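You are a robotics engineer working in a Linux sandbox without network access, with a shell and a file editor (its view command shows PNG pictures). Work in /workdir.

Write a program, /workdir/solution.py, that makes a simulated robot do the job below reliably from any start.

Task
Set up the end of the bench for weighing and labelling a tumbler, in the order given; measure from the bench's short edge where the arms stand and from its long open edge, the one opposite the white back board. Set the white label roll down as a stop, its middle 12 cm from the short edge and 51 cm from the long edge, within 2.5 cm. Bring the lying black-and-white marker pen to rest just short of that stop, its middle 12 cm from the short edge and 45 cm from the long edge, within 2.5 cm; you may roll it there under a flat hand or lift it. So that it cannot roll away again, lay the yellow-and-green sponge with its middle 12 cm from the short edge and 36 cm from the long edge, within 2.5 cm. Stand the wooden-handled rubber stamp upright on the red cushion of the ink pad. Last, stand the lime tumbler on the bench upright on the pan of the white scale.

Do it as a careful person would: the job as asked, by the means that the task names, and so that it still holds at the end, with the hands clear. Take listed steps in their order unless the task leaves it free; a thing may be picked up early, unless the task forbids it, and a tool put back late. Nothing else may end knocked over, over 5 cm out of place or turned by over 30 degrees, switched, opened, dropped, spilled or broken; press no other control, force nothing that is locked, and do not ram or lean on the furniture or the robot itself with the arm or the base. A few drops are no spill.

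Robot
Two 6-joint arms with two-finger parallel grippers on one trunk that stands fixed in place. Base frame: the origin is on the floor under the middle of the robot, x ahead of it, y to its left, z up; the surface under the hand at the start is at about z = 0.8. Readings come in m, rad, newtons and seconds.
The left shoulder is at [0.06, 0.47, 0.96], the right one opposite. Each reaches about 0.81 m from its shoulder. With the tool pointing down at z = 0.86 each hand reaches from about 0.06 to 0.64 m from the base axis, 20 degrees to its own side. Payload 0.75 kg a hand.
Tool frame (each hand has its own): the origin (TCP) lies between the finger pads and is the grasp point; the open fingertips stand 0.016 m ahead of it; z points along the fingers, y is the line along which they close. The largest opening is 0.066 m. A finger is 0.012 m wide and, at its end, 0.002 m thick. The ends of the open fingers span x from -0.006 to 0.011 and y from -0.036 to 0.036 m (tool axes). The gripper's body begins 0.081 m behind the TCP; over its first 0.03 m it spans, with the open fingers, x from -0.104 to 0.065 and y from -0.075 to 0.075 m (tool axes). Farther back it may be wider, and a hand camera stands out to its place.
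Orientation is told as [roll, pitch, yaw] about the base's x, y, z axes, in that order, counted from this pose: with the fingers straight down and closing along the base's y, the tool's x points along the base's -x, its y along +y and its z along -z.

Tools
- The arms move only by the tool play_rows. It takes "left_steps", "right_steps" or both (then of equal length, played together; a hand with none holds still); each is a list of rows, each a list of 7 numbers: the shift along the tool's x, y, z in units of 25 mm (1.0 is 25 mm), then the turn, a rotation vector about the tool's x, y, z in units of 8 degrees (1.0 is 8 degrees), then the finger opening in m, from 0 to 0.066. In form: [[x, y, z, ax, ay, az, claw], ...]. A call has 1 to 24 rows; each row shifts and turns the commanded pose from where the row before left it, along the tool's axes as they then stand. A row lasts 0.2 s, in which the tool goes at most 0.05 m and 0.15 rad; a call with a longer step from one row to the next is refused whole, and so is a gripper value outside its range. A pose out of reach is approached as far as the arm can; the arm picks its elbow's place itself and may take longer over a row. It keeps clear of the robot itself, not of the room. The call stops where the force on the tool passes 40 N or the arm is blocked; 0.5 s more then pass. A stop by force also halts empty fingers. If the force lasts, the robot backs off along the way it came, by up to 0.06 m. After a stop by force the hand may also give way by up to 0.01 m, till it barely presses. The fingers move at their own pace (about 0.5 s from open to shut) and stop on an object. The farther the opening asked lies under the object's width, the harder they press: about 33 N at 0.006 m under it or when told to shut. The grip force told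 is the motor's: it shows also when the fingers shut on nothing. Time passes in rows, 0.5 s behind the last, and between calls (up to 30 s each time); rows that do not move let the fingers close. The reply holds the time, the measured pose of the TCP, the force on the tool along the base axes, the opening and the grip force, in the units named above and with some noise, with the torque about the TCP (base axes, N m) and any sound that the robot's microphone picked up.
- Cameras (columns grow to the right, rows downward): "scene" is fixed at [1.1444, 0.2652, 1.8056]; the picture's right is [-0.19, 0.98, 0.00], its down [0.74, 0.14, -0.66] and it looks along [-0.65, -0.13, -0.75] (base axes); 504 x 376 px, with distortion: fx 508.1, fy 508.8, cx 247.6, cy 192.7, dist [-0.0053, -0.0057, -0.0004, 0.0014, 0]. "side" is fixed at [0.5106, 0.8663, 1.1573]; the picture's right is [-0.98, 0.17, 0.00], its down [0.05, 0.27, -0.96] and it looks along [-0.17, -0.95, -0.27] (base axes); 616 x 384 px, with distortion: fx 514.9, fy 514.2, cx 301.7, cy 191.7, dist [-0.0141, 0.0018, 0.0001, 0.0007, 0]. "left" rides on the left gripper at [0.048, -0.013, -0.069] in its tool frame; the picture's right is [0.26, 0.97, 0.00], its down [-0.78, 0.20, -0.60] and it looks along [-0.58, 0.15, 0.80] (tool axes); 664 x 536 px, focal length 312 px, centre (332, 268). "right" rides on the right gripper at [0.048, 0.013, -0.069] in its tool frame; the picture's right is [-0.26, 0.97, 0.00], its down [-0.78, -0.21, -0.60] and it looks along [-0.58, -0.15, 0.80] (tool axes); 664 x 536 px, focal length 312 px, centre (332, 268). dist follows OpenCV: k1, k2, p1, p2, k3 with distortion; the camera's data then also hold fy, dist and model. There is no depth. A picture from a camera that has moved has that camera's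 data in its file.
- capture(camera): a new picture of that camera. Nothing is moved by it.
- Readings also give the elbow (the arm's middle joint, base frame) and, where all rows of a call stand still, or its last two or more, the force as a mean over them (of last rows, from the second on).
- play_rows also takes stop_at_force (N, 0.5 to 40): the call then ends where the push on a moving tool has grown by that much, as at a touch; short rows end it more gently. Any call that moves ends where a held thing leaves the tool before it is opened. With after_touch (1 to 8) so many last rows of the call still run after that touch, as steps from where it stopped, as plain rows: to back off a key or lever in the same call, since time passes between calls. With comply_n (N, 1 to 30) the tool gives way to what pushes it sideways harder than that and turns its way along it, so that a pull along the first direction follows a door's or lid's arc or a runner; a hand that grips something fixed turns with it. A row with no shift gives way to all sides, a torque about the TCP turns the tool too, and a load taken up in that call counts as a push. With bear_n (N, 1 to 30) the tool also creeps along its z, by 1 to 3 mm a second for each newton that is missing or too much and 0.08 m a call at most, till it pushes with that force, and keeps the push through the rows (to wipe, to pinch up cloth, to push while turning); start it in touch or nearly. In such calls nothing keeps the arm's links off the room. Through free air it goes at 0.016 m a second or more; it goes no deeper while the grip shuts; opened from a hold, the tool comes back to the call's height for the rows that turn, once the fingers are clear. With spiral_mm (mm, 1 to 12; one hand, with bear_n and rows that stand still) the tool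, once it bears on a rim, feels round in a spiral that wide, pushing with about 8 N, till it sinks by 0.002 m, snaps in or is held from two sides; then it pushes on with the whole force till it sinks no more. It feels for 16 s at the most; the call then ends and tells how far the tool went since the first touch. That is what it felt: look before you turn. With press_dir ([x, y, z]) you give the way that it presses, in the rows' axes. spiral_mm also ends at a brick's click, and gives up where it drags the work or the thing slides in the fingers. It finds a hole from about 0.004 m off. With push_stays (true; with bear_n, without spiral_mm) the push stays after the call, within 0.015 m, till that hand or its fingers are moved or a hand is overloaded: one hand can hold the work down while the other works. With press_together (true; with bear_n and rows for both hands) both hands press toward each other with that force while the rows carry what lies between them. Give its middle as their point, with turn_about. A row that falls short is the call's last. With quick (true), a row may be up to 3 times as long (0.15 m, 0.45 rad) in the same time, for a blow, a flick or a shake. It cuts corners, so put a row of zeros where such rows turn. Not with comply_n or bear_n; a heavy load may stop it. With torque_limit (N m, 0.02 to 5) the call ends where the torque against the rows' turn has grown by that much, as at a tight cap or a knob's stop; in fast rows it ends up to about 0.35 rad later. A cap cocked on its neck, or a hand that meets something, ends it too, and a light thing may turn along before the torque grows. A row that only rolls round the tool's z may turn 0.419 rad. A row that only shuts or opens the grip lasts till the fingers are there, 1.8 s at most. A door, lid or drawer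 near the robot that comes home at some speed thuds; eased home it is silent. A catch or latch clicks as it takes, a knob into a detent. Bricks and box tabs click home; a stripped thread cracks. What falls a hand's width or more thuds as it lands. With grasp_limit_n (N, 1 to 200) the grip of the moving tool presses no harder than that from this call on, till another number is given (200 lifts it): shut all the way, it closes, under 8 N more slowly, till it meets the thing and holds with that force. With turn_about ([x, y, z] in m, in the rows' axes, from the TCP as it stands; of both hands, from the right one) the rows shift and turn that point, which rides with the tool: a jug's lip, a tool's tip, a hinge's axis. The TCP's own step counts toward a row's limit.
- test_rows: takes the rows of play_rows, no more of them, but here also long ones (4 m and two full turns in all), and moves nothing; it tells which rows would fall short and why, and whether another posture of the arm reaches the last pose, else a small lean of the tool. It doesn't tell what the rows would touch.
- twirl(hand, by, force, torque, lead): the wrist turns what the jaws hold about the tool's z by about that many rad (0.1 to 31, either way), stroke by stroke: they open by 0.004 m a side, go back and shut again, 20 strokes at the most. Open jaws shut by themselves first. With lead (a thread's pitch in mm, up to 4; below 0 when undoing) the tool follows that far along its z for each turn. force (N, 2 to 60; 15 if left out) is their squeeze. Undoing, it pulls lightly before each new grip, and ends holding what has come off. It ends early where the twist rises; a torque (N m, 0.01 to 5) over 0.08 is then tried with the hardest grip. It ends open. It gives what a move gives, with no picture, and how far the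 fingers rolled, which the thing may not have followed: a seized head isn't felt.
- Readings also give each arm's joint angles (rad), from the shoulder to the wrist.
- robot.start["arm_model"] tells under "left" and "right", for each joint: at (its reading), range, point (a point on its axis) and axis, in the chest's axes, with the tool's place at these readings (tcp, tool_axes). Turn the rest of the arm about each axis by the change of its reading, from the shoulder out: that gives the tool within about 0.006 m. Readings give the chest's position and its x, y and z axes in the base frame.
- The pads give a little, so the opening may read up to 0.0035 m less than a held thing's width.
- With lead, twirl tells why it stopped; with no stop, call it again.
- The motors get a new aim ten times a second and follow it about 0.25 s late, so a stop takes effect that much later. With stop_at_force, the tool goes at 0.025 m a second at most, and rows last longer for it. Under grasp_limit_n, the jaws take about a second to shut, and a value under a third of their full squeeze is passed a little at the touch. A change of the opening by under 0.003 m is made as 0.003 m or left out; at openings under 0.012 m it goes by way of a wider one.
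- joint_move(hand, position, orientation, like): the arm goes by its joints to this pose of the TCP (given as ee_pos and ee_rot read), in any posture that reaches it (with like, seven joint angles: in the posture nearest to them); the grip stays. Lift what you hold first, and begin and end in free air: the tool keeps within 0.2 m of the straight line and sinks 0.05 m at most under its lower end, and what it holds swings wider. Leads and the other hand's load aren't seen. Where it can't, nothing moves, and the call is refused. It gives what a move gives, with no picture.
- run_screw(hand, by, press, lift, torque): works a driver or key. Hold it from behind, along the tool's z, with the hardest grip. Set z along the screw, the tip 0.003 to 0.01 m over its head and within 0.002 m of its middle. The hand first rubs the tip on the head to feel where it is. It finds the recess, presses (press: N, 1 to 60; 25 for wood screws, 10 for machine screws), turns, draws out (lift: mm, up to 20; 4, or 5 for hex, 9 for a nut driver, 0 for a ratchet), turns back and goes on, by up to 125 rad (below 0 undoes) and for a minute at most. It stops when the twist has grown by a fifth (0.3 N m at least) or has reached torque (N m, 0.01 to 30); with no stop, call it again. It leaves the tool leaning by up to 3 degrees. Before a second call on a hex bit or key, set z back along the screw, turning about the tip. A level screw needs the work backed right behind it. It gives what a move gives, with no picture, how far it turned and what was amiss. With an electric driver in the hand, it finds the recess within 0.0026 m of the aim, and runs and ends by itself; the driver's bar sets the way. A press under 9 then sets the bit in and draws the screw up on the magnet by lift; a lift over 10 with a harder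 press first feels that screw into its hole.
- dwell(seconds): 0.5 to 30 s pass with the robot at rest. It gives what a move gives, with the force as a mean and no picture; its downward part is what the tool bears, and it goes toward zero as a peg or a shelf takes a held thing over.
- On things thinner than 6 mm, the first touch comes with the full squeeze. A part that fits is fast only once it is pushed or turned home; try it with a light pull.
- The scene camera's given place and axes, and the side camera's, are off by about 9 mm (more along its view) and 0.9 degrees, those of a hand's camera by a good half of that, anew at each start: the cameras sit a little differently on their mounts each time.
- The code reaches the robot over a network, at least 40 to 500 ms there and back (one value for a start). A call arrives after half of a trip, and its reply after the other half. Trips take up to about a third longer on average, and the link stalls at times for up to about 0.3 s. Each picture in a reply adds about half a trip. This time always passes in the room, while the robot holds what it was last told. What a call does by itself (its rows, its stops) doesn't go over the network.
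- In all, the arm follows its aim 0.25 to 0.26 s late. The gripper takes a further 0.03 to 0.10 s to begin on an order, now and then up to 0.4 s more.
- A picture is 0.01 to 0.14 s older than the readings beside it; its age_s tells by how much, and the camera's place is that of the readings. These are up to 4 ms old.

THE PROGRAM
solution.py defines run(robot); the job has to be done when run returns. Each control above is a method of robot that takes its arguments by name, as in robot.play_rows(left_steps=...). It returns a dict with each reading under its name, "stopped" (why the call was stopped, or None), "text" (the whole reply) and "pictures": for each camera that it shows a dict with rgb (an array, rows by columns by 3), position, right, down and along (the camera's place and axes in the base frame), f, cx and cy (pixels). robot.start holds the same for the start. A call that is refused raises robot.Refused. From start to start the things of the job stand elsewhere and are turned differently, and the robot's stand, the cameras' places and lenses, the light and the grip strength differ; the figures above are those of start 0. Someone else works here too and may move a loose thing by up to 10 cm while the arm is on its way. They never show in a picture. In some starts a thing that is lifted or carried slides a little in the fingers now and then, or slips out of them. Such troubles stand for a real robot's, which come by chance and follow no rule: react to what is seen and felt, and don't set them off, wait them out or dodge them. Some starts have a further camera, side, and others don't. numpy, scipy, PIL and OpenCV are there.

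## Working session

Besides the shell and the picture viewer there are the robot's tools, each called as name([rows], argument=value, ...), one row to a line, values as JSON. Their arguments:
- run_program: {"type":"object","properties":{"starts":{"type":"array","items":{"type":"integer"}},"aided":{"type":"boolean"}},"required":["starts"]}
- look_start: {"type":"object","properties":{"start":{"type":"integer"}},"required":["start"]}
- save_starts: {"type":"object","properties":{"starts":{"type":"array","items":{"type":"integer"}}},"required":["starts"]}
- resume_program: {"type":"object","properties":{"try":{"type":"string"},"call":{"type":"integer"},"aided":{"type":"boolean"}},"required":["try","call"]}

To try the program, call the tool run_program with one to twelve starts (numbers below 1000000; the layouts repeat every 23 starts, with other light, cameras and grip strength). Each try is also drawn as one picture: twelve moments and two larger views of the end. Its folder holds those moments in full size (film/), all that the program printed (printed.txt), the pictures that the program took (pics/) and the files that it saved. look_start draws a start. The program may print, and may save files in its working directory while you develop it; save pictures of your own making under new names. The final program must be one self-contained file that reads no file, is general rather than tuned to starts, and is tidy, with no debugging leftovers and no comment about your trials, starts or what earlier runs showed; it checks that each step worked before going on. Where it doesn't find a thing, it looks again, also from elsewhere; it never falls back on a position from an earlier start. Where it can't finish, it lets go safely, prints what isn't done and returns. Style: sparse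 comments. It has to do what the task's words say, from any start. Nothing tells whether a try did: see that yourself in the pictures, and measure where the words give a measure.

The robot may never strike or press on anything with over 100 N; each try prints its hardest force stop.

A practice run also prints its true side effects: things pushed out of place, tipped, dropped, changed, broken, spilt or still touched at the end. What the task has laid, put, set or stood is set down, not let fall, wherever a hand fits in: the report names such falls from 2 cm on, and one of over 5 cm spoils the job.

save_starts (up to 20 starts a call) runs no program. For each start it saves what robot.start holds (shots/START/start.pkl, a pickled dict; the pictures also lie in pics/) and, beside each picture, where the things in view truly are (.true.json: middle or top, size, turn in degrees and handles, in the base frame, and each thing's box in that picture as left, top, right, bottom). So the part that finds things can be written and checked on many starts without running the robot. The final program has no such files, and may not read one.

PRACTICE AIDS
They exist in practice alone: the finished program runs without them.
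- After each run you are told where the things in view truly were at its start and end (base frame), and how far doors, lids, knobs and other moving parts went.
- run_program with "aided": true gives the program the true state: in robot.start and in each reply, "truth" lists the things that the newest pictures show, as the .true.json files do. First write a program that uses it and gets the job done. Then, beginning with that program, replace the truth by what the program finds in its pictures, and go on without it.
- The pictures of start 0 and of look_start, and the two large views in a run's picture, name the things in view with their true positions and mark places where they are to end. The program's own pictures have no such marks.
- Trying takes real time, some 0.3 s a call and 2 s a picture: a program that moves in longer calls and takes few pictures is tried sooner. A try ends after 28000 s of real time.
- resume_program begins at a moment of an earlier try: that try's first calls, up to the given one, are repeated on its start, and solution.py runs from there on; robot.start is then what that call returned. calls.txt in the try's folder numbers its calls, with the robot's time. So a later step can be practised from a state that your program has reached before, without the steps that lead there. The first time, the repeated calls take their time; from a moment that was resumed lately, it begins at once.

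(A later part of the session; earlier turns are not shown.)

```bash
cd /workdir; cat src/g_job.py; cat dev/debug.py dev/build.py
```

```text
# ---------------------------------------------------------------- the job

STEPS = {"roll": "set the label roll down as a stop", "pen": "bring the pen to rest short of it", "sponge": "lay the sponge before the pen",
         "stamp": "stand the stamp on the ink pad's cushion", "tumbler": "stand the tumbler on the scale"}
ORDER = tuple(STEPS)
FROM_SHORT_EDGE = 0.12
FROM_LONG_EDGE = {"roll": 0.51, "pen": 0.45, "sponge": 0.36}
SUPPORT = {"stamp": ("pad", (0, 0, 0.014)), "tumbler": ("scale", (0, -0.018, 0.018))}
PARK = {"left": np.array([0.33, 0.42, 1.15, rad(-75), 0, 0]), "right": np.array([0.3, -0.42, 1.15, rad(75), 0, 0])}
# Hand, point on the bench and direction of view, for a search of the whole work area.
SWEEP = [("right", 0.62, -0.05, 25), ("right", 0.6, -0.28, 0), ("right", 0.38, -0.28, 0), ("right", 0.42, -0.05, 45),
         ("left", 0.62, 0.08, -30), ("left", 0.6, 0.28, 0), ("left", 0.38, 0.22, 0), ("left", 0.42, 0.0, -45)]
OTHER = {"left": "right", "right": "left"}


class Hold:
    """How a thing is taken: its width there, the height of the pinch, the openings, and the choices left to the planner."""

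    def __init__(self, width, height, wide, pitches, rolls=(0,), along=(0,), square=False, soft=False, leg=np.inf):
        self.width, self.height, self.wide, self.square, self.soft, self.leg = width, height, wide, square, soft, leg
        self.pitches, self.rolls, self.along = rad(pitches), rad(rolls), along
        self.loose, self.shut = min(width + 0.012, OPEN), width - 0.021 if soft else 0.0

    def holds(self, opening, squeeze):
        return squeeze > 1.5 if self.soft else squeeze > 10 and -0.006 < opening - self.width < 0.003


HOLDS = {"roll": Hold(0.058, 0.025, OPEN, (0, 10, 20, 30, 35, 40, -30, -38), leg=0.1),
         "pen": Hold(0.018, 0.009, 0.036, (0, 12, 24, 34), (0, -8, 8, -16, 16), (0, -0.015, 0.015), square=True),
         "sponge": Hold(0.066, 0.019, OPEN, (0, 10, 20, 30, 38), square=True, soft=True),
         "stamp": Hold(0.03, 0.0625, 0.056, (0, 12, 24, 36, 48)),
         "tumbler": Hold(0.056, 0.14, OPEN, (30, 40, 50, 58, 66, 74), leg=0.04)}


def hooking(q, side):
    """Stances that bring the open fingers round a thing as wide as they are: one goes down beside it and nudges it
    along, and the hand then rolls the other one down."""
    tip = np.array([0.0085, side * OPEN / 2, TIP])
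    out, end = side * turned(q)[:, 1], pose_of(q)(tip)
    path = []
    for aside, above, roll in ((0.005, 0.032, 12), (0.005, 0.015, 12), (-0.003, 0.015, 12), (-0.005, 0.014, 0), (-0.006, 0, 0)):
        step = q - [0, 0, 0, 0, side * rad(roll), 0]
        step[:3] = end + aside * out + above * UP - turned(step) @ tip
        path.append(step)


class Plan:
    """One thing's move: the hand, the thing's pose in it, and where it is set down (from its goal, or aside on the bench)."""

    def __init__(self, name, hand, grip, place, aside, layout):
        self.name, self.hand, self.grip, self.place, self.aside, self.layout = name, hand, grip, place, aside, layout
        self.hold = HOLDS[name]


class Planner:
    def __init__(self, world):
        self.world, self.failed = world, []

    def target(self, name, aside=False):
        bench = self.world.pose["bench"]
        if aside or name not in SUPPORT:
            return Pose(bench([0, 0, 0] if aside else [FROM_SHORT_EDGE, -FROM_LONG_EDGE[name], 0]), rot_z(bench.yaw))
        support, place = SUPPORT[name]
        return Pose(self.world.pose[support](place), rot_z(self.world.pose[support].yaw))

    def goal(self, plan):
        return self.target(plan.name, plan.aside) * plan.place

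    def in_place(self, name, tolerance):
        if not set(involved(name)) <= self.world.sure:
            return False
        there = self.target(name).inv() * self.world.pose[name]
        if name == "stamp":
            return (np.abs(there(SKIN[name])[:, :2]) < np.add((0.035, 0.017), tolerance)).all()
        return norm(there.p[:2]) < tolerance + (0.025 if name == "tumbler" else 0)

    def places(self, name):
        """The offsets and turns with which a thing may be set down at its goal, with their costs."""
        leeway = {"pen": (0, -7, 7, -14, 14), "sponge": (0, -12, 12, -24, 24, -36, 36), "stamp": (0, -10, 10, -20, 20)}.get(name)
        turns = [(rad(a + b), (a / 18) ** 2) for a in leeway for b in (0, 180)] if leeway else [(rad(a), 0) for a in range(0, 360, 20)]
        step = {"tumbler": 0.022, "stamp": 0}.get(name, 0.007)
        offsets = np.vstack([np.zeros(3), disc(step, 0, 8)]) if step else np.zeros((1, 3))
        room = Room(self.world, "left", involved(name))
        for turn, cost in turns:
            for offset in offsets:
                gap = distance(room.prisms, (self.target(name) * Pose(offset, rot_z(turn)))(SKIN[name])).min()
                if gap > 0.003:
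                    yield Pose(offset, rot_z(turn)), cost + 0.8 * offset.any() + 4 * shortfall(gap, 0.015)

    def spare_places(self, name):
        """Free places on the bench, away from where the thing is and from the goals, and near the middle of both arms."""
        world, bench = self.world, self.target(name, True)
        prisms = Room(world, "left").prisms + [p for n in FROM_LONG_EDGE for p in prisms_of(n, self.target(n))]
        spots = grid(np.arange(0.07, 0.4, 0.02), np.arange(-0.64, -0.06, 0.02), 0)
        points = bench(spots)
        gap = distance(prisms, points) - norm(SKIN[name][:, :2]).max()
        costs = 5 * shortfall(gap, 0.13 if name == "tumbler" else 0.07) + 2 * norm(points - world.pose[name].p) + 3 * norm(points - [0.42, 0, TOP])
        for k in [k for k in np.argsort(costs) if gap[k] > 0.012][:36:3]:
            for turn in rad(np.arange(0, 360, 20)):
                yield Pose(spots[k], rot_z(turn)), costs[k]

    def takes(self, name):
        """The stances in which a thing may be taken, with their costs."""
        hold, pose = HOLDS[name], self.world.pose[name]
        yaws = pose.yaw + rad([0, 180] if hold.square else np.arange(0, 360, 15))
        yaw, roll, pitch, along = (a.ravel() for a in np.meshgrid(yaws, hold.rolls, hold.pitches, hold.along))
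        q = np.c_[pose(np.c_[along, 0 * along, 0 * along + hold.height]), yaw, roll, pitch]
        R = turned(q)
        q[:, :3] -= R @ PINCH
        tips = np.vstack([finger_cut(side, hold.wide, 0) for side in (-1, 1)])
        q[:, 2] = np.maximum(q[:, 2], pose.p[2] + 0.0015 - (R[:, 2] @ tips.T).min(1))
        return q, (roll / rad(13)) ** 2 + (along / 0.02) ** 2 + 0.6 * np.abs(pitch - hold.pitches[0]) / rad(30)

    def hook(self, hand, name, q):
        """The cost and the path of the better way to hook a thing."""
        room = Room(self.world, hand, (name,))
        paths = [hooking(q, side) for side in (-1, 1)]
        return min(((room.strain(np.vstack([backed(p[0], 0.05), p]), OPEN).mean(), p) for p in paths), key=lambda o: o[0])

    def choose(self, name, aside=False):
        """The best way to take a thing and set it down: its cost and its plan (None if there is none)."""
        hold, pose, target = HOLDS[name], self.world.pose[name], self.target(name, aside)
        takes, costs = self.takes(name)
        places = list(self.spare_places(name) if aside else self.places(name))
        if not places:
            return np.inf, None
        goals, goal_cost = [target * place for place, _ in places], np.array([cost for _, cost in places])
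        swing = np.array([goal.yaw - pose.yaw for goal in goals])
        options = []
        for hand in HANDS:
            room = Room(self.world, hand, (name,))
            around = prisms_of(name, pose)
            taking = costs + np.mean([room.strain(backed(takes, d), hold.wide, around=around) for d in (0, 0, 0.03, 0.06, 0.1)], 0) * 2
            if hold.soft:
                taking += [self.hook(hand, name, q)[0] for q in takes]
            for q in (q for h, q in self.failed if h == hand):
                taking += 3 * ((norm(takes[:, :3] - q[:3]) < 0.025) & (np.abs(wrap(takes[:, 3] - q[3])) < rad(25))) * (1 + (np.abs(takes[:, 5] - q[5]) < 0.1))
            good = np.flatnonzero(np.isfinite(taking))
            if not len(good):
                continue
            sets = np.repeat(takes[good, None], len(goals), 1)
            sets[..., :3] = np.einsum("gij,kj->kgi", np.array([rot_z(a) for a in swing]), takes[good, :3] - pose.p) + [g.p for g in goals]
            sets[..., 3] += swing
            sets = unwound(sets, hand)
            spare = room.spare(sets)
            rough = taking[good, None] + goal_cost + 0.35 * np.abs(sets[..., 3] - unwound(takes[good], hand)[:, None, 3])
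            order = np.argsort(np.where(spare > 0, rough + 3 * shortfall(spare, 0.35), np.inf).ravel())[:min((spare > 0).sum(), 2500)]
            k, g = np.unravel_index(order, rough.shape)
            total = rough[k, g] + np.mean([room.strain(backed(sets[k, g], d), hold.loose) for d in (0, 0, 0.03, 0.06, 0.09)], 0) * 2
            options += [(total[i], hand, good[k[i]], g[i], sets[k[i], g[i]]) for i in np.flatnonzero(np.isfinite(total))]
        best, tried = (np.inf, None), []
        for cost, hand, k, g, q in sorted(options, key=lambda o: o[0]):
            key = np.r_[hand == "left", takes[k, 3] * 2, takes[k, 5] * 8, q[3] * 2, q[:2] * 20]
            if any(np.abs(key - other).max() < 0.9 for other in tried):
                continue
            if cost + 0.5 > best[0] or len(tried) >= (12 if best[1] is None else 4):
                break
            tried.append(key)
            plan = Plan(name, hand, pose_of(takes[k]).inv() * pose, places[g][0], aside, self.world.known())
            _, way = self.carry_route(plan, raised(unwound(takes[k], hand), lift(pose)))
            best = min(best, (cost + way, plan), key=lambda b: b[0])
            note("   option", name, hand, np.degrees(unwound(takes[k], hand)[3:]).round(), np.degrees(q[3]).round(), places[g][0].p, cost, way)
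        return best

    def next_move(self, name):
        """Brings the thing to its goal if there is room; else sets aside what is in the way, or the thing itself."""
        world = self.world
        cost, plan = self.choose(name)
        for other in ORDER[ORDER.index(name) + 1:] if cost > 10 else ():
            if other in world.known():
                world.lost.add(other)
                freer = self.choose(name)[0]
                world.lost.discard(other)
                if freer + 6 < cost:
                    extra, clearing = self.choose(other, True)
                    if freer + extra + 3 < cost:
                        cost, plan = freer + extra + 3, clearing
        return plan or self.choose(name, True)[1]

    def setting(self, plan):
        return stance_of(self.goal(plan) * plan.grip.inv(), plan.hand)

    def taking(self, plan):
        return stance_of(self.world.pose[plan.name] * plan.grip.inv(), plan.hand)

    def carry_route(self, plan, start):
        end = raised(self.setting(plan), lift(self.goal(plan)))
        return Room(self.world, plan.hand, (plan.name,)).route(start, end, plan.hold.width, plan.grip(SKIN[plan.name]))

    def approach(self, plan):
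        """The stances from just clear of the thing to round it."""
        q = self.taking(plan)
        return self.hook(plan.hand, plan.name, q)[1] if plan.hold.soft else np.array([backed(q, standoff(plan)), q])

    def exits(self, plan, q):
        """The ways out from round a sponge, best first. The fingers still brush it, so they leave along its length."""
        room, rise = Room(self.world, plan.hand, (plan.name,)), TOP + 0.035 - pose_of(q)([0.0085, 0, TIP])[2]
        ends = [raised(q, rise) + np.r_[np.cos(q[3]), np.sin(q[3]), 0, 0, 0, 0] * rise * slope for slope in (-2.1, 2.1, 0)]
        costs = [room.strain(np.linspace(q, end, 6)[1:], OPEN).mean() + extra for end, extra in zip(ends, (0, 1, 5))]
        return [ends[k] for k in np.argsort(costs) if np.isfinite(costs[k]) or k == 2]

    def fit(self, plan):
        """The cost of setting the held thing down as planned; inf if there is no room for it or for the hand."""
        q, goal = self.setting(plan), self.goal(plan)
        room = Room(self.world, plan.hand, (plan.name,) if plan.aside else involved(plan.name))
        if distance(room.prisms, goal(SKIN[plan.name])).min() < 0.001 or not self.world.on_bench(goal.p, 0.03):
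            return np.inf
        return Room(self.world, plan.hand, (plan.name,)).strain(np.array([backed(q, d) for d in (0, 0.03, 0.06)]), plan.hold.loose).mean()

    def refuge(self, plan, pose):
        """The plan that sets the held thing down at the nearest place where it can stand, which may be its goal."""
        bench = self.target(plan.name, True)
        offsets = np.vstack([np.zeros(3)] + [disc(r, 0, 12) for r in (0.015, 0.03, 0.05, 0.075, 0.1, 0.13, 0.17)])
        places = [bench.inv() * Pose([*(pose.p + offset)[:2], TOP], upright(pose.R)) for offset in offsets]
        plans = [Plan(plan.name, plan.hand, plan.grip, place, True, plan.layout) for place in places] + [plan]
        costs = [0.01 * self.fit(p) + norm((self.goal(p).p - pose.p)[:2]) - 0.04 * (not p.aside) for p in plans]
        return plans[int(np.argmin(costs))]

    def outdated(self, plan):
        moves = (plan.layout[name].to(pose) if name in plan.layout else np.ones(6) for name, pose in self.world.known().items())
        return any(norm(move[:2]) > 0.02 or abs(move[5]) > rad(20) for move in moves)


def involved(name):
    return (name, SUPPORT[name][0]) if name in SUPPORT else (name,)


def lift(pose):
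    return max(TOP + 0.028 - pose.p[2], 0.018)


def standoff(plan):
    """How far back along the fingers their tips are clear of the thing."""
    backs = np.arange(0.02, 0.15, 0.005)
    tips = plan.grip.inv()(np.c_[0 * backs, 0 * backs, TIP - backs])
    return backs[np.argmax(distance(prisms_of(plan.name, Pose()), tips) > 0.011)]




# ---- development only
import pickle, time, traceback
_run = run
class _Spy:
    def __init__(s, robot):
        s.r=robot; s.start=robot.start; s.Refused=robot.Refused; s.log=[('start',{},s.slim(robot.start))]; s.n=0
    def slim(s, r):
        r=dict(r); r['pictures']={c:{k:(v if k!='rgb' else cv2.imencode('.png',np.ascontiguousarray(v))[1]) for k,v in p.items()} for c,p in r.get('pictures',{}).items()}
        return r
    def __getattr__(s, k):
        def f(**a):
            r=getattr(s.r,k)(**a); s.n+=1; s.log.append((k,a,s.slim(r))); return r
        return f
_notes=[]
def note(*a):
    t=' '.join(str(np.round(x,4).tolist()) if isinstance(x,(np.ndarray,float,np.floating)) else str(x) for x in a)
    _notes.append('%3d %s'%(_spy.n,t))
    if t.split()[0] in ('MISHAP','REFUGE','HANGING'): print(_notes[-1][:110])
_observe=World.observe
def _obs(W,v):
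    seen=_observe(W,v)
    if v.name in HANDS: _notes[-1]+='  %s %s'%(np.round(1000*W.pose[v.name].p).astype(int).tolist(),np.round(np.degrees(rotvec(W.pose[v.name].R)),1).tolist())
    _spy.log[-1][2].setdefault('est',{})[v.name]=({n:(p.p,p.R) for n,p in W.pose.items()},(v.cam.p,v.cam.R),W.held,set(W.lost))
    return seen
World.observe=_obs
def run(robot):
    global _spy
    _spy=_Spy(robot); t0=time.process_time()
    try: _run(_spy)
    except Exception: note(traceback.format_exc()); print(traceback.format_exc()[-600:])
    finally:
        print('calls',_spy.n,'pictures',sum(l[0]=='capture' for l in _spy.log),'cpu %.0f'%(time.process_time()-t0))
        pickle.dump(_spy.log,open('log.pkl','wb')); open('notes.txt','w').write('\n'.join(_notes)+'\n')
import glob,sys,re
s=''.join(open(f).read().rstrip('\n')+'\n\n\n' for f in sorted(glob.glob('/workdir/src/*.py'))).rstrip('\n')+'\n'
if 'final' in sys.argv: s=re.sub(r'(?m)^ *note\(.*\n','',s)
else: s+=open('/workdir/dev/debug.py').read()
compile(s,'solution.py','exec')
open('/workdir/solution.py','w').write(s); print(s.count('\n'),'lines')
```

```bash
cd /workdir; cat src/d_world.py
```

```text
# ---------------------------------------------------------------- estimation

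class Marks:
    """Outline points of one body (in its own frame) and the pixels at which they were found."""

    def __init__(self, body, points, normal, pixels, sigma, weight):
        self.body, self.points, self.normal, self.pixels = body, points, normal, pixels
        self.sigma, self.weight = sigma, weight


def spread(xy, z, tilt, turn):
    return np.diag(np.square([xy, xy, z, tilt, tilt, turn]))


class Estimate:
    """Poses of several bodies with their joint uncertainty (shift and turn of each, in the base frame)."""

    def __init__(self, names):
        self.slot = {name: slice(6 * k, 6 * k + 6) for k, name in enumerate(names)}
        self.pose = {}
        self.cov = np.zeros((6 * len(names),) * 2)

    def reset(self, name, pose, cov):
        s = self.slot[name]
        self.cov[s, :] = self.cov[:, s] = 0
        self.cov[s, s] = cov
        self.pose[name] = pose

    def loosen(self, name, cov):
        self.cov[self.slot[name], self.slot[name]] += cov

    def aim(self, view):
        pass

    def placed(self, view, body):
        return self.pose[body]

    def camera_terms(self, view, body, points, pull, J):
        pass

    def rows(self, view, marks):
        pose = self.placed(view, marks.body)
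        points = pose(marks.points)
        miss = ((view.project(points)[0] - marks.pixels) * marks.normal).sum(1)
        pull = view.pull(points, marks.normal)
        J = np.zeros((len(points), len(self.cov)))
        J[:, self.slot[marks.body]] = np.c_[pull, np.cross(points - pose.p, pull)]
        self.camera_terms(view, marks.body, points, pull, J)
        return miss, J

    def fit(self, view, measure, rounds):
        """Robust Gauss-Newton update; measure(k) gives the marks for round k. Returns how far the prior was strained."""
        prior, d = dict(self.pose), np.zeros(len(self.cov))
        gain, strain = np.eye(len(d)), 0.0
        for k in range(rounds):
            self.aim(view)
            marks, width = measure(k)
            marks = [m for m in marks if len(m.points)]
            if not marks:
                break
            for _ in range(3):
                parts = [self.rows(view, m) for m in marks]
                miss, J = np.concatenate([p[0] for p in parts]), np.vstack([p[1] for p in parts])
                sigma = np.concatenate([m.sigma for m in marks])
                w = np.concatenate([np.full(len(m.points), m.weight) for m in marks])
                w = w / sigma ** 2 / (1 + (miss / (width * sigma)) ** 2) ** 2
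                info, push = (J.T * w) @ J, (J.T * w) @ (J @ d - miss)
                gain = np.linalg.inv(np.eye(len(d)) + self.cov @ info)
                d = gain @ self.cov @ push
                strain = d @ (push - info @ d)
                self.pose = {name: pose.nudged(d[self.slot[name]]) for name, pose in prior.items()}
                self.aim(view)
        self.cov = gain @ self.cov
        self.cov = (self.cov + self.cov.T) / 2
        return strain


def crossing(part, pose, eye, points, margin):
    """Where the rays from the eye through the points enter a part (1 is at the point); inf where they miss it."""
    local = pose.inv()
    eye = local(eye)
    gap = margin - part.planes[:, :3] @ eye - part.planes[:, 3]
    rate = (local(points) - eye) @ part.planes[:, :3].T
    t = gap / np.where(np.abs(rate) < 1e-9, 1e-9, rate)
    enter, leave = np.where(rate < 0, t, 0).max(1), np.where(rate >= 0, t, np.inf).min(1)
    return np.where(enter < leave, enter, np.inf)


def trace(view, name, pose, others, reach_px, reach_m):
    """Looks for a thing's outline near a pose. Returns its marks, the share of the visible outline that fits, and
    the share of the whole outline that is visible."""
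    marks, fitting, visible, whole = [], 0.0, 0.0, 0.0
    for part in PARTS[name]:
        points, normal = view.outline(pose(part.points))
        whole += part.weight
        local = pose.inv()(points)
        keep = local[:, 2] > part.above
        count = max(keep.sum(), 1)
        uv, depth = view.project(points)
        keep &= view.free(uv) & view.free(uv + 3 * normal)
        if not keep.any():
            continue
        for other in PARTS[name]:
            if other is not part and other.planes is not None:
                same = other.channel == part.channel
                enter = crossing(other, pose, view.cam.p, points, 0.0008 if same else -0.0005)
                keep &= enter > (1e6 if same else 1 - 0.0015 / depth)
        for other, other_pose in others.items():
            if other != name and other != "scale":
                for piece in PARTS[other]:
                    if piece.planes is not None:
                        keep &= crossing(piece, other_pose, view.cam.p, points, 0.003) > 1
        if not keep.any():
            continue
        local, normal, uv, scale = local[keep], normal[keep], uv[keep], view.f[0] / depth[keep]
        pixels, found = view.edges(part.channel, uv, normal, np.minimum(reach_px + reach_m * scale, 30))
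        sigma = np.hypot(0.45, part.slack * scale)
        visible += part.weight * keep.sum() / count
        fitting += part.weight * (found & (norm(pixels - uv) < 1.8 * sigma + 0.3)).sum() / count
        marks.append(Marks(name, local[found], normal[found], pixels[found], sigma[found], part.weight * min(1, 10 / count)))
    return marks, fitting / max(visible, 1e-6), visible / whole


def colour_scores(view, name, pose):
    """For each group of a thing's probes that is in view: whether its colour is wanted, and how much of it is there."""
    for key, sign, points in PROBES[name]:
        uv, depth = view.project(pose(points))
        values = view.sample(view.colour_class(key), uv[None])[0] * (depth > 0.01)
        if np.count_nonzero(values) > 0.3 * len(values):
            yield sign, values.sum() / np.count_nonzero(values)


def vacant(view, name, pose):
    return any(sign > 0 and score < -0.3 for sign, score in colour_scores(view, name, pose))


class Sighting:
    """One thing fitted by itself to one picture, with room for the camera's error (slack) or with a given leeway."""

    def __init__(self, view, name, pose, others, slack=0.0, cov=None):
        if cov is None:
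            ray = pose.p - view.cam.p
            cov = spread(0.012, 0.004, slack, rad(12) if PERIOD[name] else 0)
            cov[:3, :3] += np.outer(ray, ray) * slack ** 2
        own = Estimate([name])
        own.reset(name, pose, cov)
        stages = ((3, 0.007, 6), (2.5, 0.003, 3), (2, 0.0012, 2))
        self.strain = own.fit(view, lambda k: (trace(view, name, own.pose[name], others, *stages[k][:2])[0], stages[k][2]), 3)
        self.name, self.pose = name, own.pose[name]
        self.marks, self.support, self.shown = trace(view, name, self.pose, others, 2, 0.0012)
        self.colour = min((sign * score for sign, score in colour_scores(view, name, self.pose)), default=-1.0)
        self.quality = self.support * min(1, 0.45 + self.shown) + 0.4 * self.colour - 0.02 * self.strain

    @property
    def sound(self):
        return self.support > 0.55 and self.shown > 0.25 and self.colour > -0.15 and self.strain < 16

    def anchor(self, view):
        middle = np.vstack([m.points for m in self.marks]).mean(0)
        uv, depth = view.project(self.pose(middle))
        sigma = np.full(2, np.hypot(1.5, 0.002 * view.f[0] / depth))
        return Marks(self.name, np.array([middle] * 2), np.eye(2), np.array([uv] * 2), sigma, 1.0)


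def in_fingers(view, name, grip):
    """The held thing's pose in the hand, where it may have slid down or pivoted; None if the picture does not tell."""
    pinch, axes = view.tool(PINCH), view.tool.R
    twist = rad(6 if name == "stamp" else 2)
    leeway = np.diag(np.square([0.005, 0.0015, 0.005, twist, rad(7), twist]))

    def fitted(drop, tilt):
        turn = rot(axes[:, 1] * tilt)
        pose = Pose(pinch - turn @ pinch, turn) * (view.tool * grip).shifted(-drop * UP)
        A = np.block([[axes, np.cross(np.eye(3), pose.p - pinch).T @ axes], [np.zeros((3, 3)), axes]])
        found = Sighting(view, name, pose, {}, cov=A @ leeway @ A.T)
        found.quality -= 2 * drop + 0.1 * abs(tilt)
        points, normal = view.outline(found.pose(PARTS[name][0].points))
        if name == "tumbler" and len(points):
            beyond = view.project(points)[0] + 16 * normal
            found.quality -= 4 * (view.sample(view.colour_class("lime"), beyond[None]) > 0).mean()
        return found

    best = max((fitted(drop, rad(tilt)) for drop in np.arange(0, 0.035, 0.008) for tilt in range(-36, 37, 12)), key=lambda s: s.quality)
    view.cache.clear()
    note("  load", best.quality, best.support, best.shown, best.colour, best.strain)
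    return view.tool.inv() * best.pose if best.sound else None


class World(Estimate):
    """The things, the bench's corner, the errors of the fixed cameras and of the hands, and the hand cameras' mounts."""

    def __init__(self):
        super().__init__(THINGS + ("bench", "scene", "side") + HANDS + tuple(h + " mount" for h in HANDS))
        self.mount, self.calibrated, self.posture = {}, set(), {}
        self.lost, self.sure, self.held = set(), set(), None
        self.grip, self.far = None, 0.0
        for name in ("scene", "side"):
            self.reset(name, Pose(), spread(0.009, 0.009, rad(0.8), rad(0.8)))
        for hand in HANDS:
            self.reset(hand, Pose(), spread(0.006, 0.006, rad(3.5), rad(3.5)))

    def tool(self, hand, read):
        return Pose(read.p + self.pose[hand].p, self.pose[hand].R @ read.R)

    def aim(self, view):
        if view.name in HANDS:
            view.tool = self.tool(view.name, view.given * self.mount[view.name].inv())
            view.cam = view.tool * self.pose[view.name + " mount"]
        else:
            error = self.pose[view.name]
            view.cam = Pose(view.given.p + error.p, error.R @ view.given.R)

    def placed(self, view, body):
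        return view.tool if body in HANDS else self.pose[body]

    def camera_terms(self, view, body, points, pull, J):
        swing = np.cross(points - view.cam.p, pull)
        if view.name in HANDS:
            J[:, self.slot[view.name]] -= np.c_[pull, np.cross(points - view.tool.p, pull)]
            J[:, self.slot[view.name + " mount"]] = -np.c_[pull @ view.tool.R, swing @ view.tool.R]
        else:
            J[:, self.slot[view.name]] = -np.c_[pull, swing]

    def known(self):
        return {n: self.pose[n] for n in THINGS if n in self.pose and n not in self.lost and n != self.held}

    def release(self, pose, doubt):
        name, self.held = self.held, None
        place = Pose([*pose.p[:2], self.ground(name, pose.p)], upright(pose.R))
        self.reset(name, place, spread(doubt, 0.0003, 0.003, 20 * doubt if PERIOD[name] else 0))
        self.sure.discard(name)

    def calibrate(self, view):
        """Finds where the hand's camera sits from the outline of its open fingers."""
        hand, name = view.name, view.name + " mount"
        opening = view.reading[hand + "_opening"]
        fingers = [np.vstack([finger_cut(side, opening, back) for back in (0, 0.04)]) for side in (-1, 1)]
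        blocked, view.blocked = view.blocked, np.zeros_like(view.blocked)

        def outline():
            points, normal = (np.vstack(part) for part in zip(*(view.outline(view.tool(f)) for f in fingers)))
            local = view.tool.inv()(points)
            near = local[:, 2] > TIP - 0.035
            return local[near], normal[near]

        def measure(k):
            local, normal = outline()
            reach = np.full(len(local), (9.0, 4.0, 2.5)[k])
            pixels, found = view.edges("dark", view.project(view.tool(local))[0], normal, reach)
            return [Marks(hand, local[found], normal[found], pixels[found], np.full(found.sum(), 0.5), 0.3)], (8, 3, 1.5)[k]

        self.reset(name, self.mount[hand], np.zeros((6, 6)))
        self.aim(view)
        local, normal = outline()
        steps = np.arange(-0.02, 0.0201, 0.002)
        shifts = np.array(np.meshgrid(steps, steps, steps)).reshape(3, -1).T
        uv = view.project(view.tool(local[None] - shifts[:, None]))[0]
        dark = cv2.GaussianBlur(np.clip((0.55 - view.im[:, :, 1]) / 0.15, -1, 1), (0, 0), 2)
        contrast = (view.sample(dark, uv - 5 * normal) - view.sample(dark, uv + 5 * normal)).mean(1)
        self.reset(name, self.mount[hand].shifted(shifts[contrast.argmax()]), spread(0.005, 0.005, 0.006, 0.006))
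        self.fit(view, measure, 3)
        marks = measure(2)[0][0]
        if (np.abs(self.rows(view, marks)[0]) < 1).sum() > 0.65 * len(local):
            self.calibrated.add(hand)
        view.blocked = blocked

    def follow(self, hand, reading):
        """A hand's error wanders as its posture changes."""
        joints = np.array(reading[hand + "_joint angles"])
        change = norm(joints - self.posture.get(hand, joints))
        self.posture[hand] = joints
        shift, turn = min(0.0008 + 0.004 * change, 0.005), min(rad(0.3 + 1.2 * change), rad(2))
        self.loosen(hand, spread(shift, shift, turn, turn))

    def mask_robot(self, view):
        for hand in HANDS:
            read = tool_pose(view.reading, hand)
            opening = view.reading[hand + "_opening"]
            if hand == view.name:
                for side in (-1, 1):
                    tip, back = (view.project(view.tool(finger_cut(side, opening, s)))[0] for s in (0, 0.04))
                    view.block(np.vstack([tip, tip + 10 * (back - tip)]), 4)
                continue
            wrist, elbow = read([0, 0, -0.2]), np.array(view.reading[hand + "_elbow"])
            cube = np.vstack([grid((-1, 1), (-1, 1), z) for z in (-1, 1)]) * 0.036
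            bodies = [np.vstack([a + cube, b + cube]) for a, b in ((shoulder(hand), elbow), (elbow, wrist), (wrist, read([0, 0, -0.1])))]
            bodies.append(read(np.vstack([grid((-0.104, 0.065), (-0.075, 0.075), z) for z in (-0.081, -0.14)])))
            bodies += [read(np.vstack([finger_cut(side, opening, s) for s in (0, 0.097)])) for side in (-1, 1)]
            for body in bodies:
                uv, depth = view.project(body)
                if (depth > 0.02).all():
                    view.block(uv, 4)

    def mask_load(self, view):
        hand, grip = self.grip
        pose = (view.tool if view.name == hand else self.tool(hand, tool_pose(view.reading, hand))) * grip
        for part in PARTS[self.held]:
            uv, depth = view.project(pose(part.points))
            if (depth > 0.01).sum() > 2:
                view.block(uv[depth > 0.01], 14 if view.name == hand else 4)

    def on_bench(self, points, margin):
        if "bench" not in self.pose:
            return np.ones(points.shape[:-1], bool)
        x, y = np.moveaxis(self.pose["bench"].inv()(points), -1, 0)[:2]
        return (x > margin) & (y < -margin) & (y > margin - BOARD_FROM_EDGE)

    def ground(self, name, p):
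        """The height of what a thing stands on at that place."""
        for other, half, height in (("pad", (0.051, 0.032), 0.014), ("scale", (0.085, 0.11), 0.018)):
            if name not in ("pad", "scale") and other in self.known() and (np.abs(self.pose[other].inv()(p)[:2]) < half).all():
                return TOP + height
        return TOP

    def sight(self, view, name, slack):
        others = self.known()
        old, found = others.get(name), []
        if old:
            tracked = Sighting(view, name, old, others, slack)
            if tracked.sound and tracked.support > 0.8 and tracked.shown > 0.5:
                return tracked
            found.append(tracked)

        def allowed(points):
            return self.on_bench(points, -0.01) & (not old or name not in self.sure or norm(points - old.p) < 0.16)

        for _, pose in search(view, name, allowed, count=6 if name == "scale" else 3):
            if old:
                turn = wrap(pose.yaw - old.yaw, PERIOD[name]) if PERIOD[name] else 0
                pose = Pose(pose.p, rot_z(old.yaw + turn))
            found.append(Sighting(view, name, pose, others, slack))
        return max((s for s in found if s.sound), key=lambda s: s.quality, default=None)

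    def oddness(self, view, sightings):
        anchors = [s.anchor(view) for s in sightings]
        parts = [self.rows(view, a) for a in anchors]
        miss, J = np.concatenate([p[0] for p in parts]), np.vstack([p[1] for p in parts])
        info = np.linalg.inv(J @ self.cov @ J.T + np.diag(np.concatenate([a.sigma for a in anchors]) ** 2))
        odd = (info @ miss).reshape(-1, 2)
        return [o @ np.linalg.solve(info[2 * k:2 * k + 2, 2 * k:2 * k + 2], o) for k, o in enumerate(odd)]

    def agreeing(self, view, sightings):
        """Those sightings that fit the things' known places under one camera pose."""
        sightings = [s for s in sightings if self.oddness(view, [s])[0] < 20
                     and (not PERIOD[s.name] or abs(wrap(s.pose.yaw - self.pose[s.name].yaw)) < rad(14))]
        while sightings:
            odd = self.oddness(view, sightings)
            if max(odd) < 18:
                break
            sightings.pop(int(np.argmax(odd)))
        return sightings

    def convincing(self, view, sighting):
        """Whether a sighting is good enough to replace what is known of the thing's place."""
        name, old = sighting.name, self.known().get(sighting.name)
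        if old is None or vacant(view, name, old):
            return sighting.quality > 0.9 and sighting.shown > 0.45
        return sighting.quality > 1.1 and sighting.shown > 0.55 and (name not in self.sure or norm(sighting.pose.p - old.p) < 0.05)

    def hidden(self, view, points):
        out = np.zeros(len(points), bool)
        for name, pose in self.known().items():
            for part in PARTS[name]:
                if part.planes is not None:
                    out |= crossing(part, pose, view.cam.p, points, 0.006) < 1
        return out

    def line_evidence(self, view, points, run, turns):
        """For each turn and offset: how much of that line on the bench's plane shows as a step, and how much is in view."""
        uv, depth = view.project(points)
        valid = view.free(uv, 6) & (depth > 0.05)
        valid[valid] = ~self.hidden(view, points[valid])
        valid[:5] = valid[-5:] = False
        valid &= np.roll(valid, 5, 0) & np.roll(valid, -5, 0)
        flat = view.sample(view.channel("any"), uv)
        step = np.roll(flat, 1, 0) - np.roll(flat, -1, 0)
        step = np.clip((step - (np.roll(step, 4, 0) + np.roll(step, -4, 0)) / 3) / 0.035, -1, 1) * valid
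        rows = np.arange(len(points))[:, None] + np.rint(run * np.tan(turns)[:, None, None] / 0.002).astype(int)
        index = rows.clip(0, len(points) - 1), np.arange(len(run))
        count = valid[index].sum(2)
        share = np.abs(step[index].reshape(len(turns), len(points), 5, -1).sum(3)).sum(2) / np.maximum(count, 80)
        return 0.8 * maximum_filter1d(share, 5) + 0.2 * share, np.sqrt(count / len(run))

    def find_bench(self, views):
        """Looks outward from the things for the two straight edges on which the pictures agree."""
        middle = np.median([pose.p for pose in self.known().values()], 0) * [1, 1, 0] + TOP * UP
        turns, offsets, lines = rad(np.arange(-6, 6.1, 0.4)), np.arange(0.02, 0.6, 0.002), []
        for out, along, first in np.array([[[-1, 0, 0], [0, 1, 0], [0, -0.25, 0]], [[0, 1, 0], [1, 0, 0], [0.05, 0, 0]]]):
            run = np.arange(-100, 100) * 0.002
            centre = middle + first * [1, 0, 0]
            points = centre + offsets[:, None, None] * out + run[:, None] * along
            share, weight = np.array([self.line_evidence(view, points, run, turns) for view in views]).swapaxes(0, 1)
            score = (share * weight).sum(0) / (weight.sum(0) + 0.3)
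            best = score.max(0)
            if best.max() < 0.4:
                return False
            k = int(np.argmax(best > max(0.4, 0.75 * best.max())))
            k += int(best[k:k + 5].argmax())
            turn = turns[score[:, k].argmax()]
            normal = np.cos(turn) * out - np.sin(turn) * along
            lines.append((normal, normal @ (centre + offsets[k] * out)))
        (short, short_at), (long, long_at) = lines
        if abs(short @ long) > 0.05:
            return False
        corner = np.linalg.solve([short, long, UP], [short_at, long_at, TOP])
        yaw = (np.arctan2(-short[1], -short[0]) + np.arctan2(-long[0], long[1])) / 2
        self.reset("bench", Pose(corner, rot_z(yaw)), spread(0.008, 0.0003, 0.001, rad(1.5)))
        self.lost |= {name for name, pose in self.known().items() if not self.on_bench(pose.p, 0)}
        self.sure -= self.lost
        return True

    def bench_marks(self, view, reach):
        marks = []
        along = np.arange(0.015, 0.7, 0.015)
        lines = ((np.c_[0 * along, -along, 0 * along], [-1, 0, 0]), (np.c_[along, 0 * along, 0 * along], [0, 1, 0]))
        for local, out in lines if "bench" in self.pose else ():
            bench = self.pose["bench"]
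            points = bench(local)
            uv, depth = view.project(points)
            normal = view.project(bench(local + 0.002 * np.cross(UP, out)))[0] - uv
            normal = normal[:, ::-1] * [1, -1] / norm(normal).clip(1e-9)[:, None]
            keep = view.free(uv, 8) & (depth > 0.03) & ~self.hidden(view, points)
            if keep.sum() < 4 or (view.cam.p - bench.p) @ bench.R @ out > 0.02:
                continue
            scale = view.f[0] / depth[keep]
            pixels, found = view.edges("any", uv[keep], normal[keep], 1.5 + reach * scale, 4)
            marks.append(Marks("bench", local[keep][found], normal[keep][found], pixels[found],
                               np.hypot(0.6, 0.001 * scale[found]), min(1, 6 / keep.sum())))
        return marks

    def observe(self, view):
        """Updates everything from one picture and returns the things that it shows."""
        hand = view.name if view.name in HANDS else None
        if hand:
            self.mount.setdefault(hand, tool_pose(view.reading, hand).inv() * view.given)
            self.follow(hand, view.reading)
            if hand not in self.calibrated:
                self.calibrate(view)
        self.aim(view)
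        self.mask_robot(view)
        if self.held:
            if hand == self.grip[0] and self.held in UPRIGHT:
                self.grip = hand, in_fingers(view, self.held, self.grip[1]) or self.grip[1]
            self.mask_load(view)
        slack = 0.07 if hand else 0.025
        seen = {n: s for n in THINGS if n != self.held for s in [self.sight(view, n, slack)] if s}
        stayed = self.agreeing(view, (s for n, s in seen.items() if n in self.known()))
        trial = self.cov.copy(), dict(self.pose)
        self.fit(view, lambda k: ([m for s in stayed for m in s.marks], (60, 8)[k]), 2)
        shown = {s.name for s in stayed}
        fresh = {}
        for name in THINGS:
            if name in shown or name == self.held:
                continue
            if name in self.known():
                again = Sighting(view, name, self.pose[name], self.known(), 0.02)
                if again.sound and norm(again.pose.p - self.pose[name].p) < 0.012:
                    stayed.append(again)
                    continue
            if name in seen and self.convincing(view, seen[name]):
                fresh[name] = seen[name]
        cam = view.cam
        self.cov, self.pose = trial
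        self.aim(view)
        for name, s in fresh.items():
            moved = cam * view.cam.inv() * s.pose
            middle = PARTS[name][0].points.mean(0)
            ray = moved(middle) - cam.p
            p = moved.p
            for _ in range(2):
                p = cam.p + ray * (self.ground(name, p) + middle[2] - cam.p[2]) / ray[2] - rot_z(moved.yaw) @ middle
            self.reset(name, Pose(p, rot_z(moved.yaw)), spread(0.1, 0.0003, 0.003, 0.5 if PERIOD[name] else 0))
            self.lost.discard(name)
        self.sure = (self.sure | {s.name for s in stayed if s.quality > 0.85}) - set(fresh)
        used = stayed + list(fresh.values())

        def measure(k):
            if k < 2:
                return [m for s in used for m in s.marks], (60, 6)[k]
            marks = [m for s in used for m in trace(view, s.name, self.pose[s.name], self.known(), 2, 0.0012)[0]]
            return marks + self.bench_marks(view, (0.008, 0.003)[k - 2]), (3, 2)[k - 2]

        self.fit(view, measure, 4)
        self.far = max([self.far] + [pose.p[0] + 0.07 for name, pose in self.known().items() if name in self.sure])
        note("  look", view.name, " ".join((s.name[:2].upper() if s.name in fresh else s.name[:2]) + "%.1f" % s.quality for s in used))
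        return {s.name for s in used}


def shoulder(hand):
    return np.array([0.06, 0.47 if hand == "left" else -0.47, 0.96])
```

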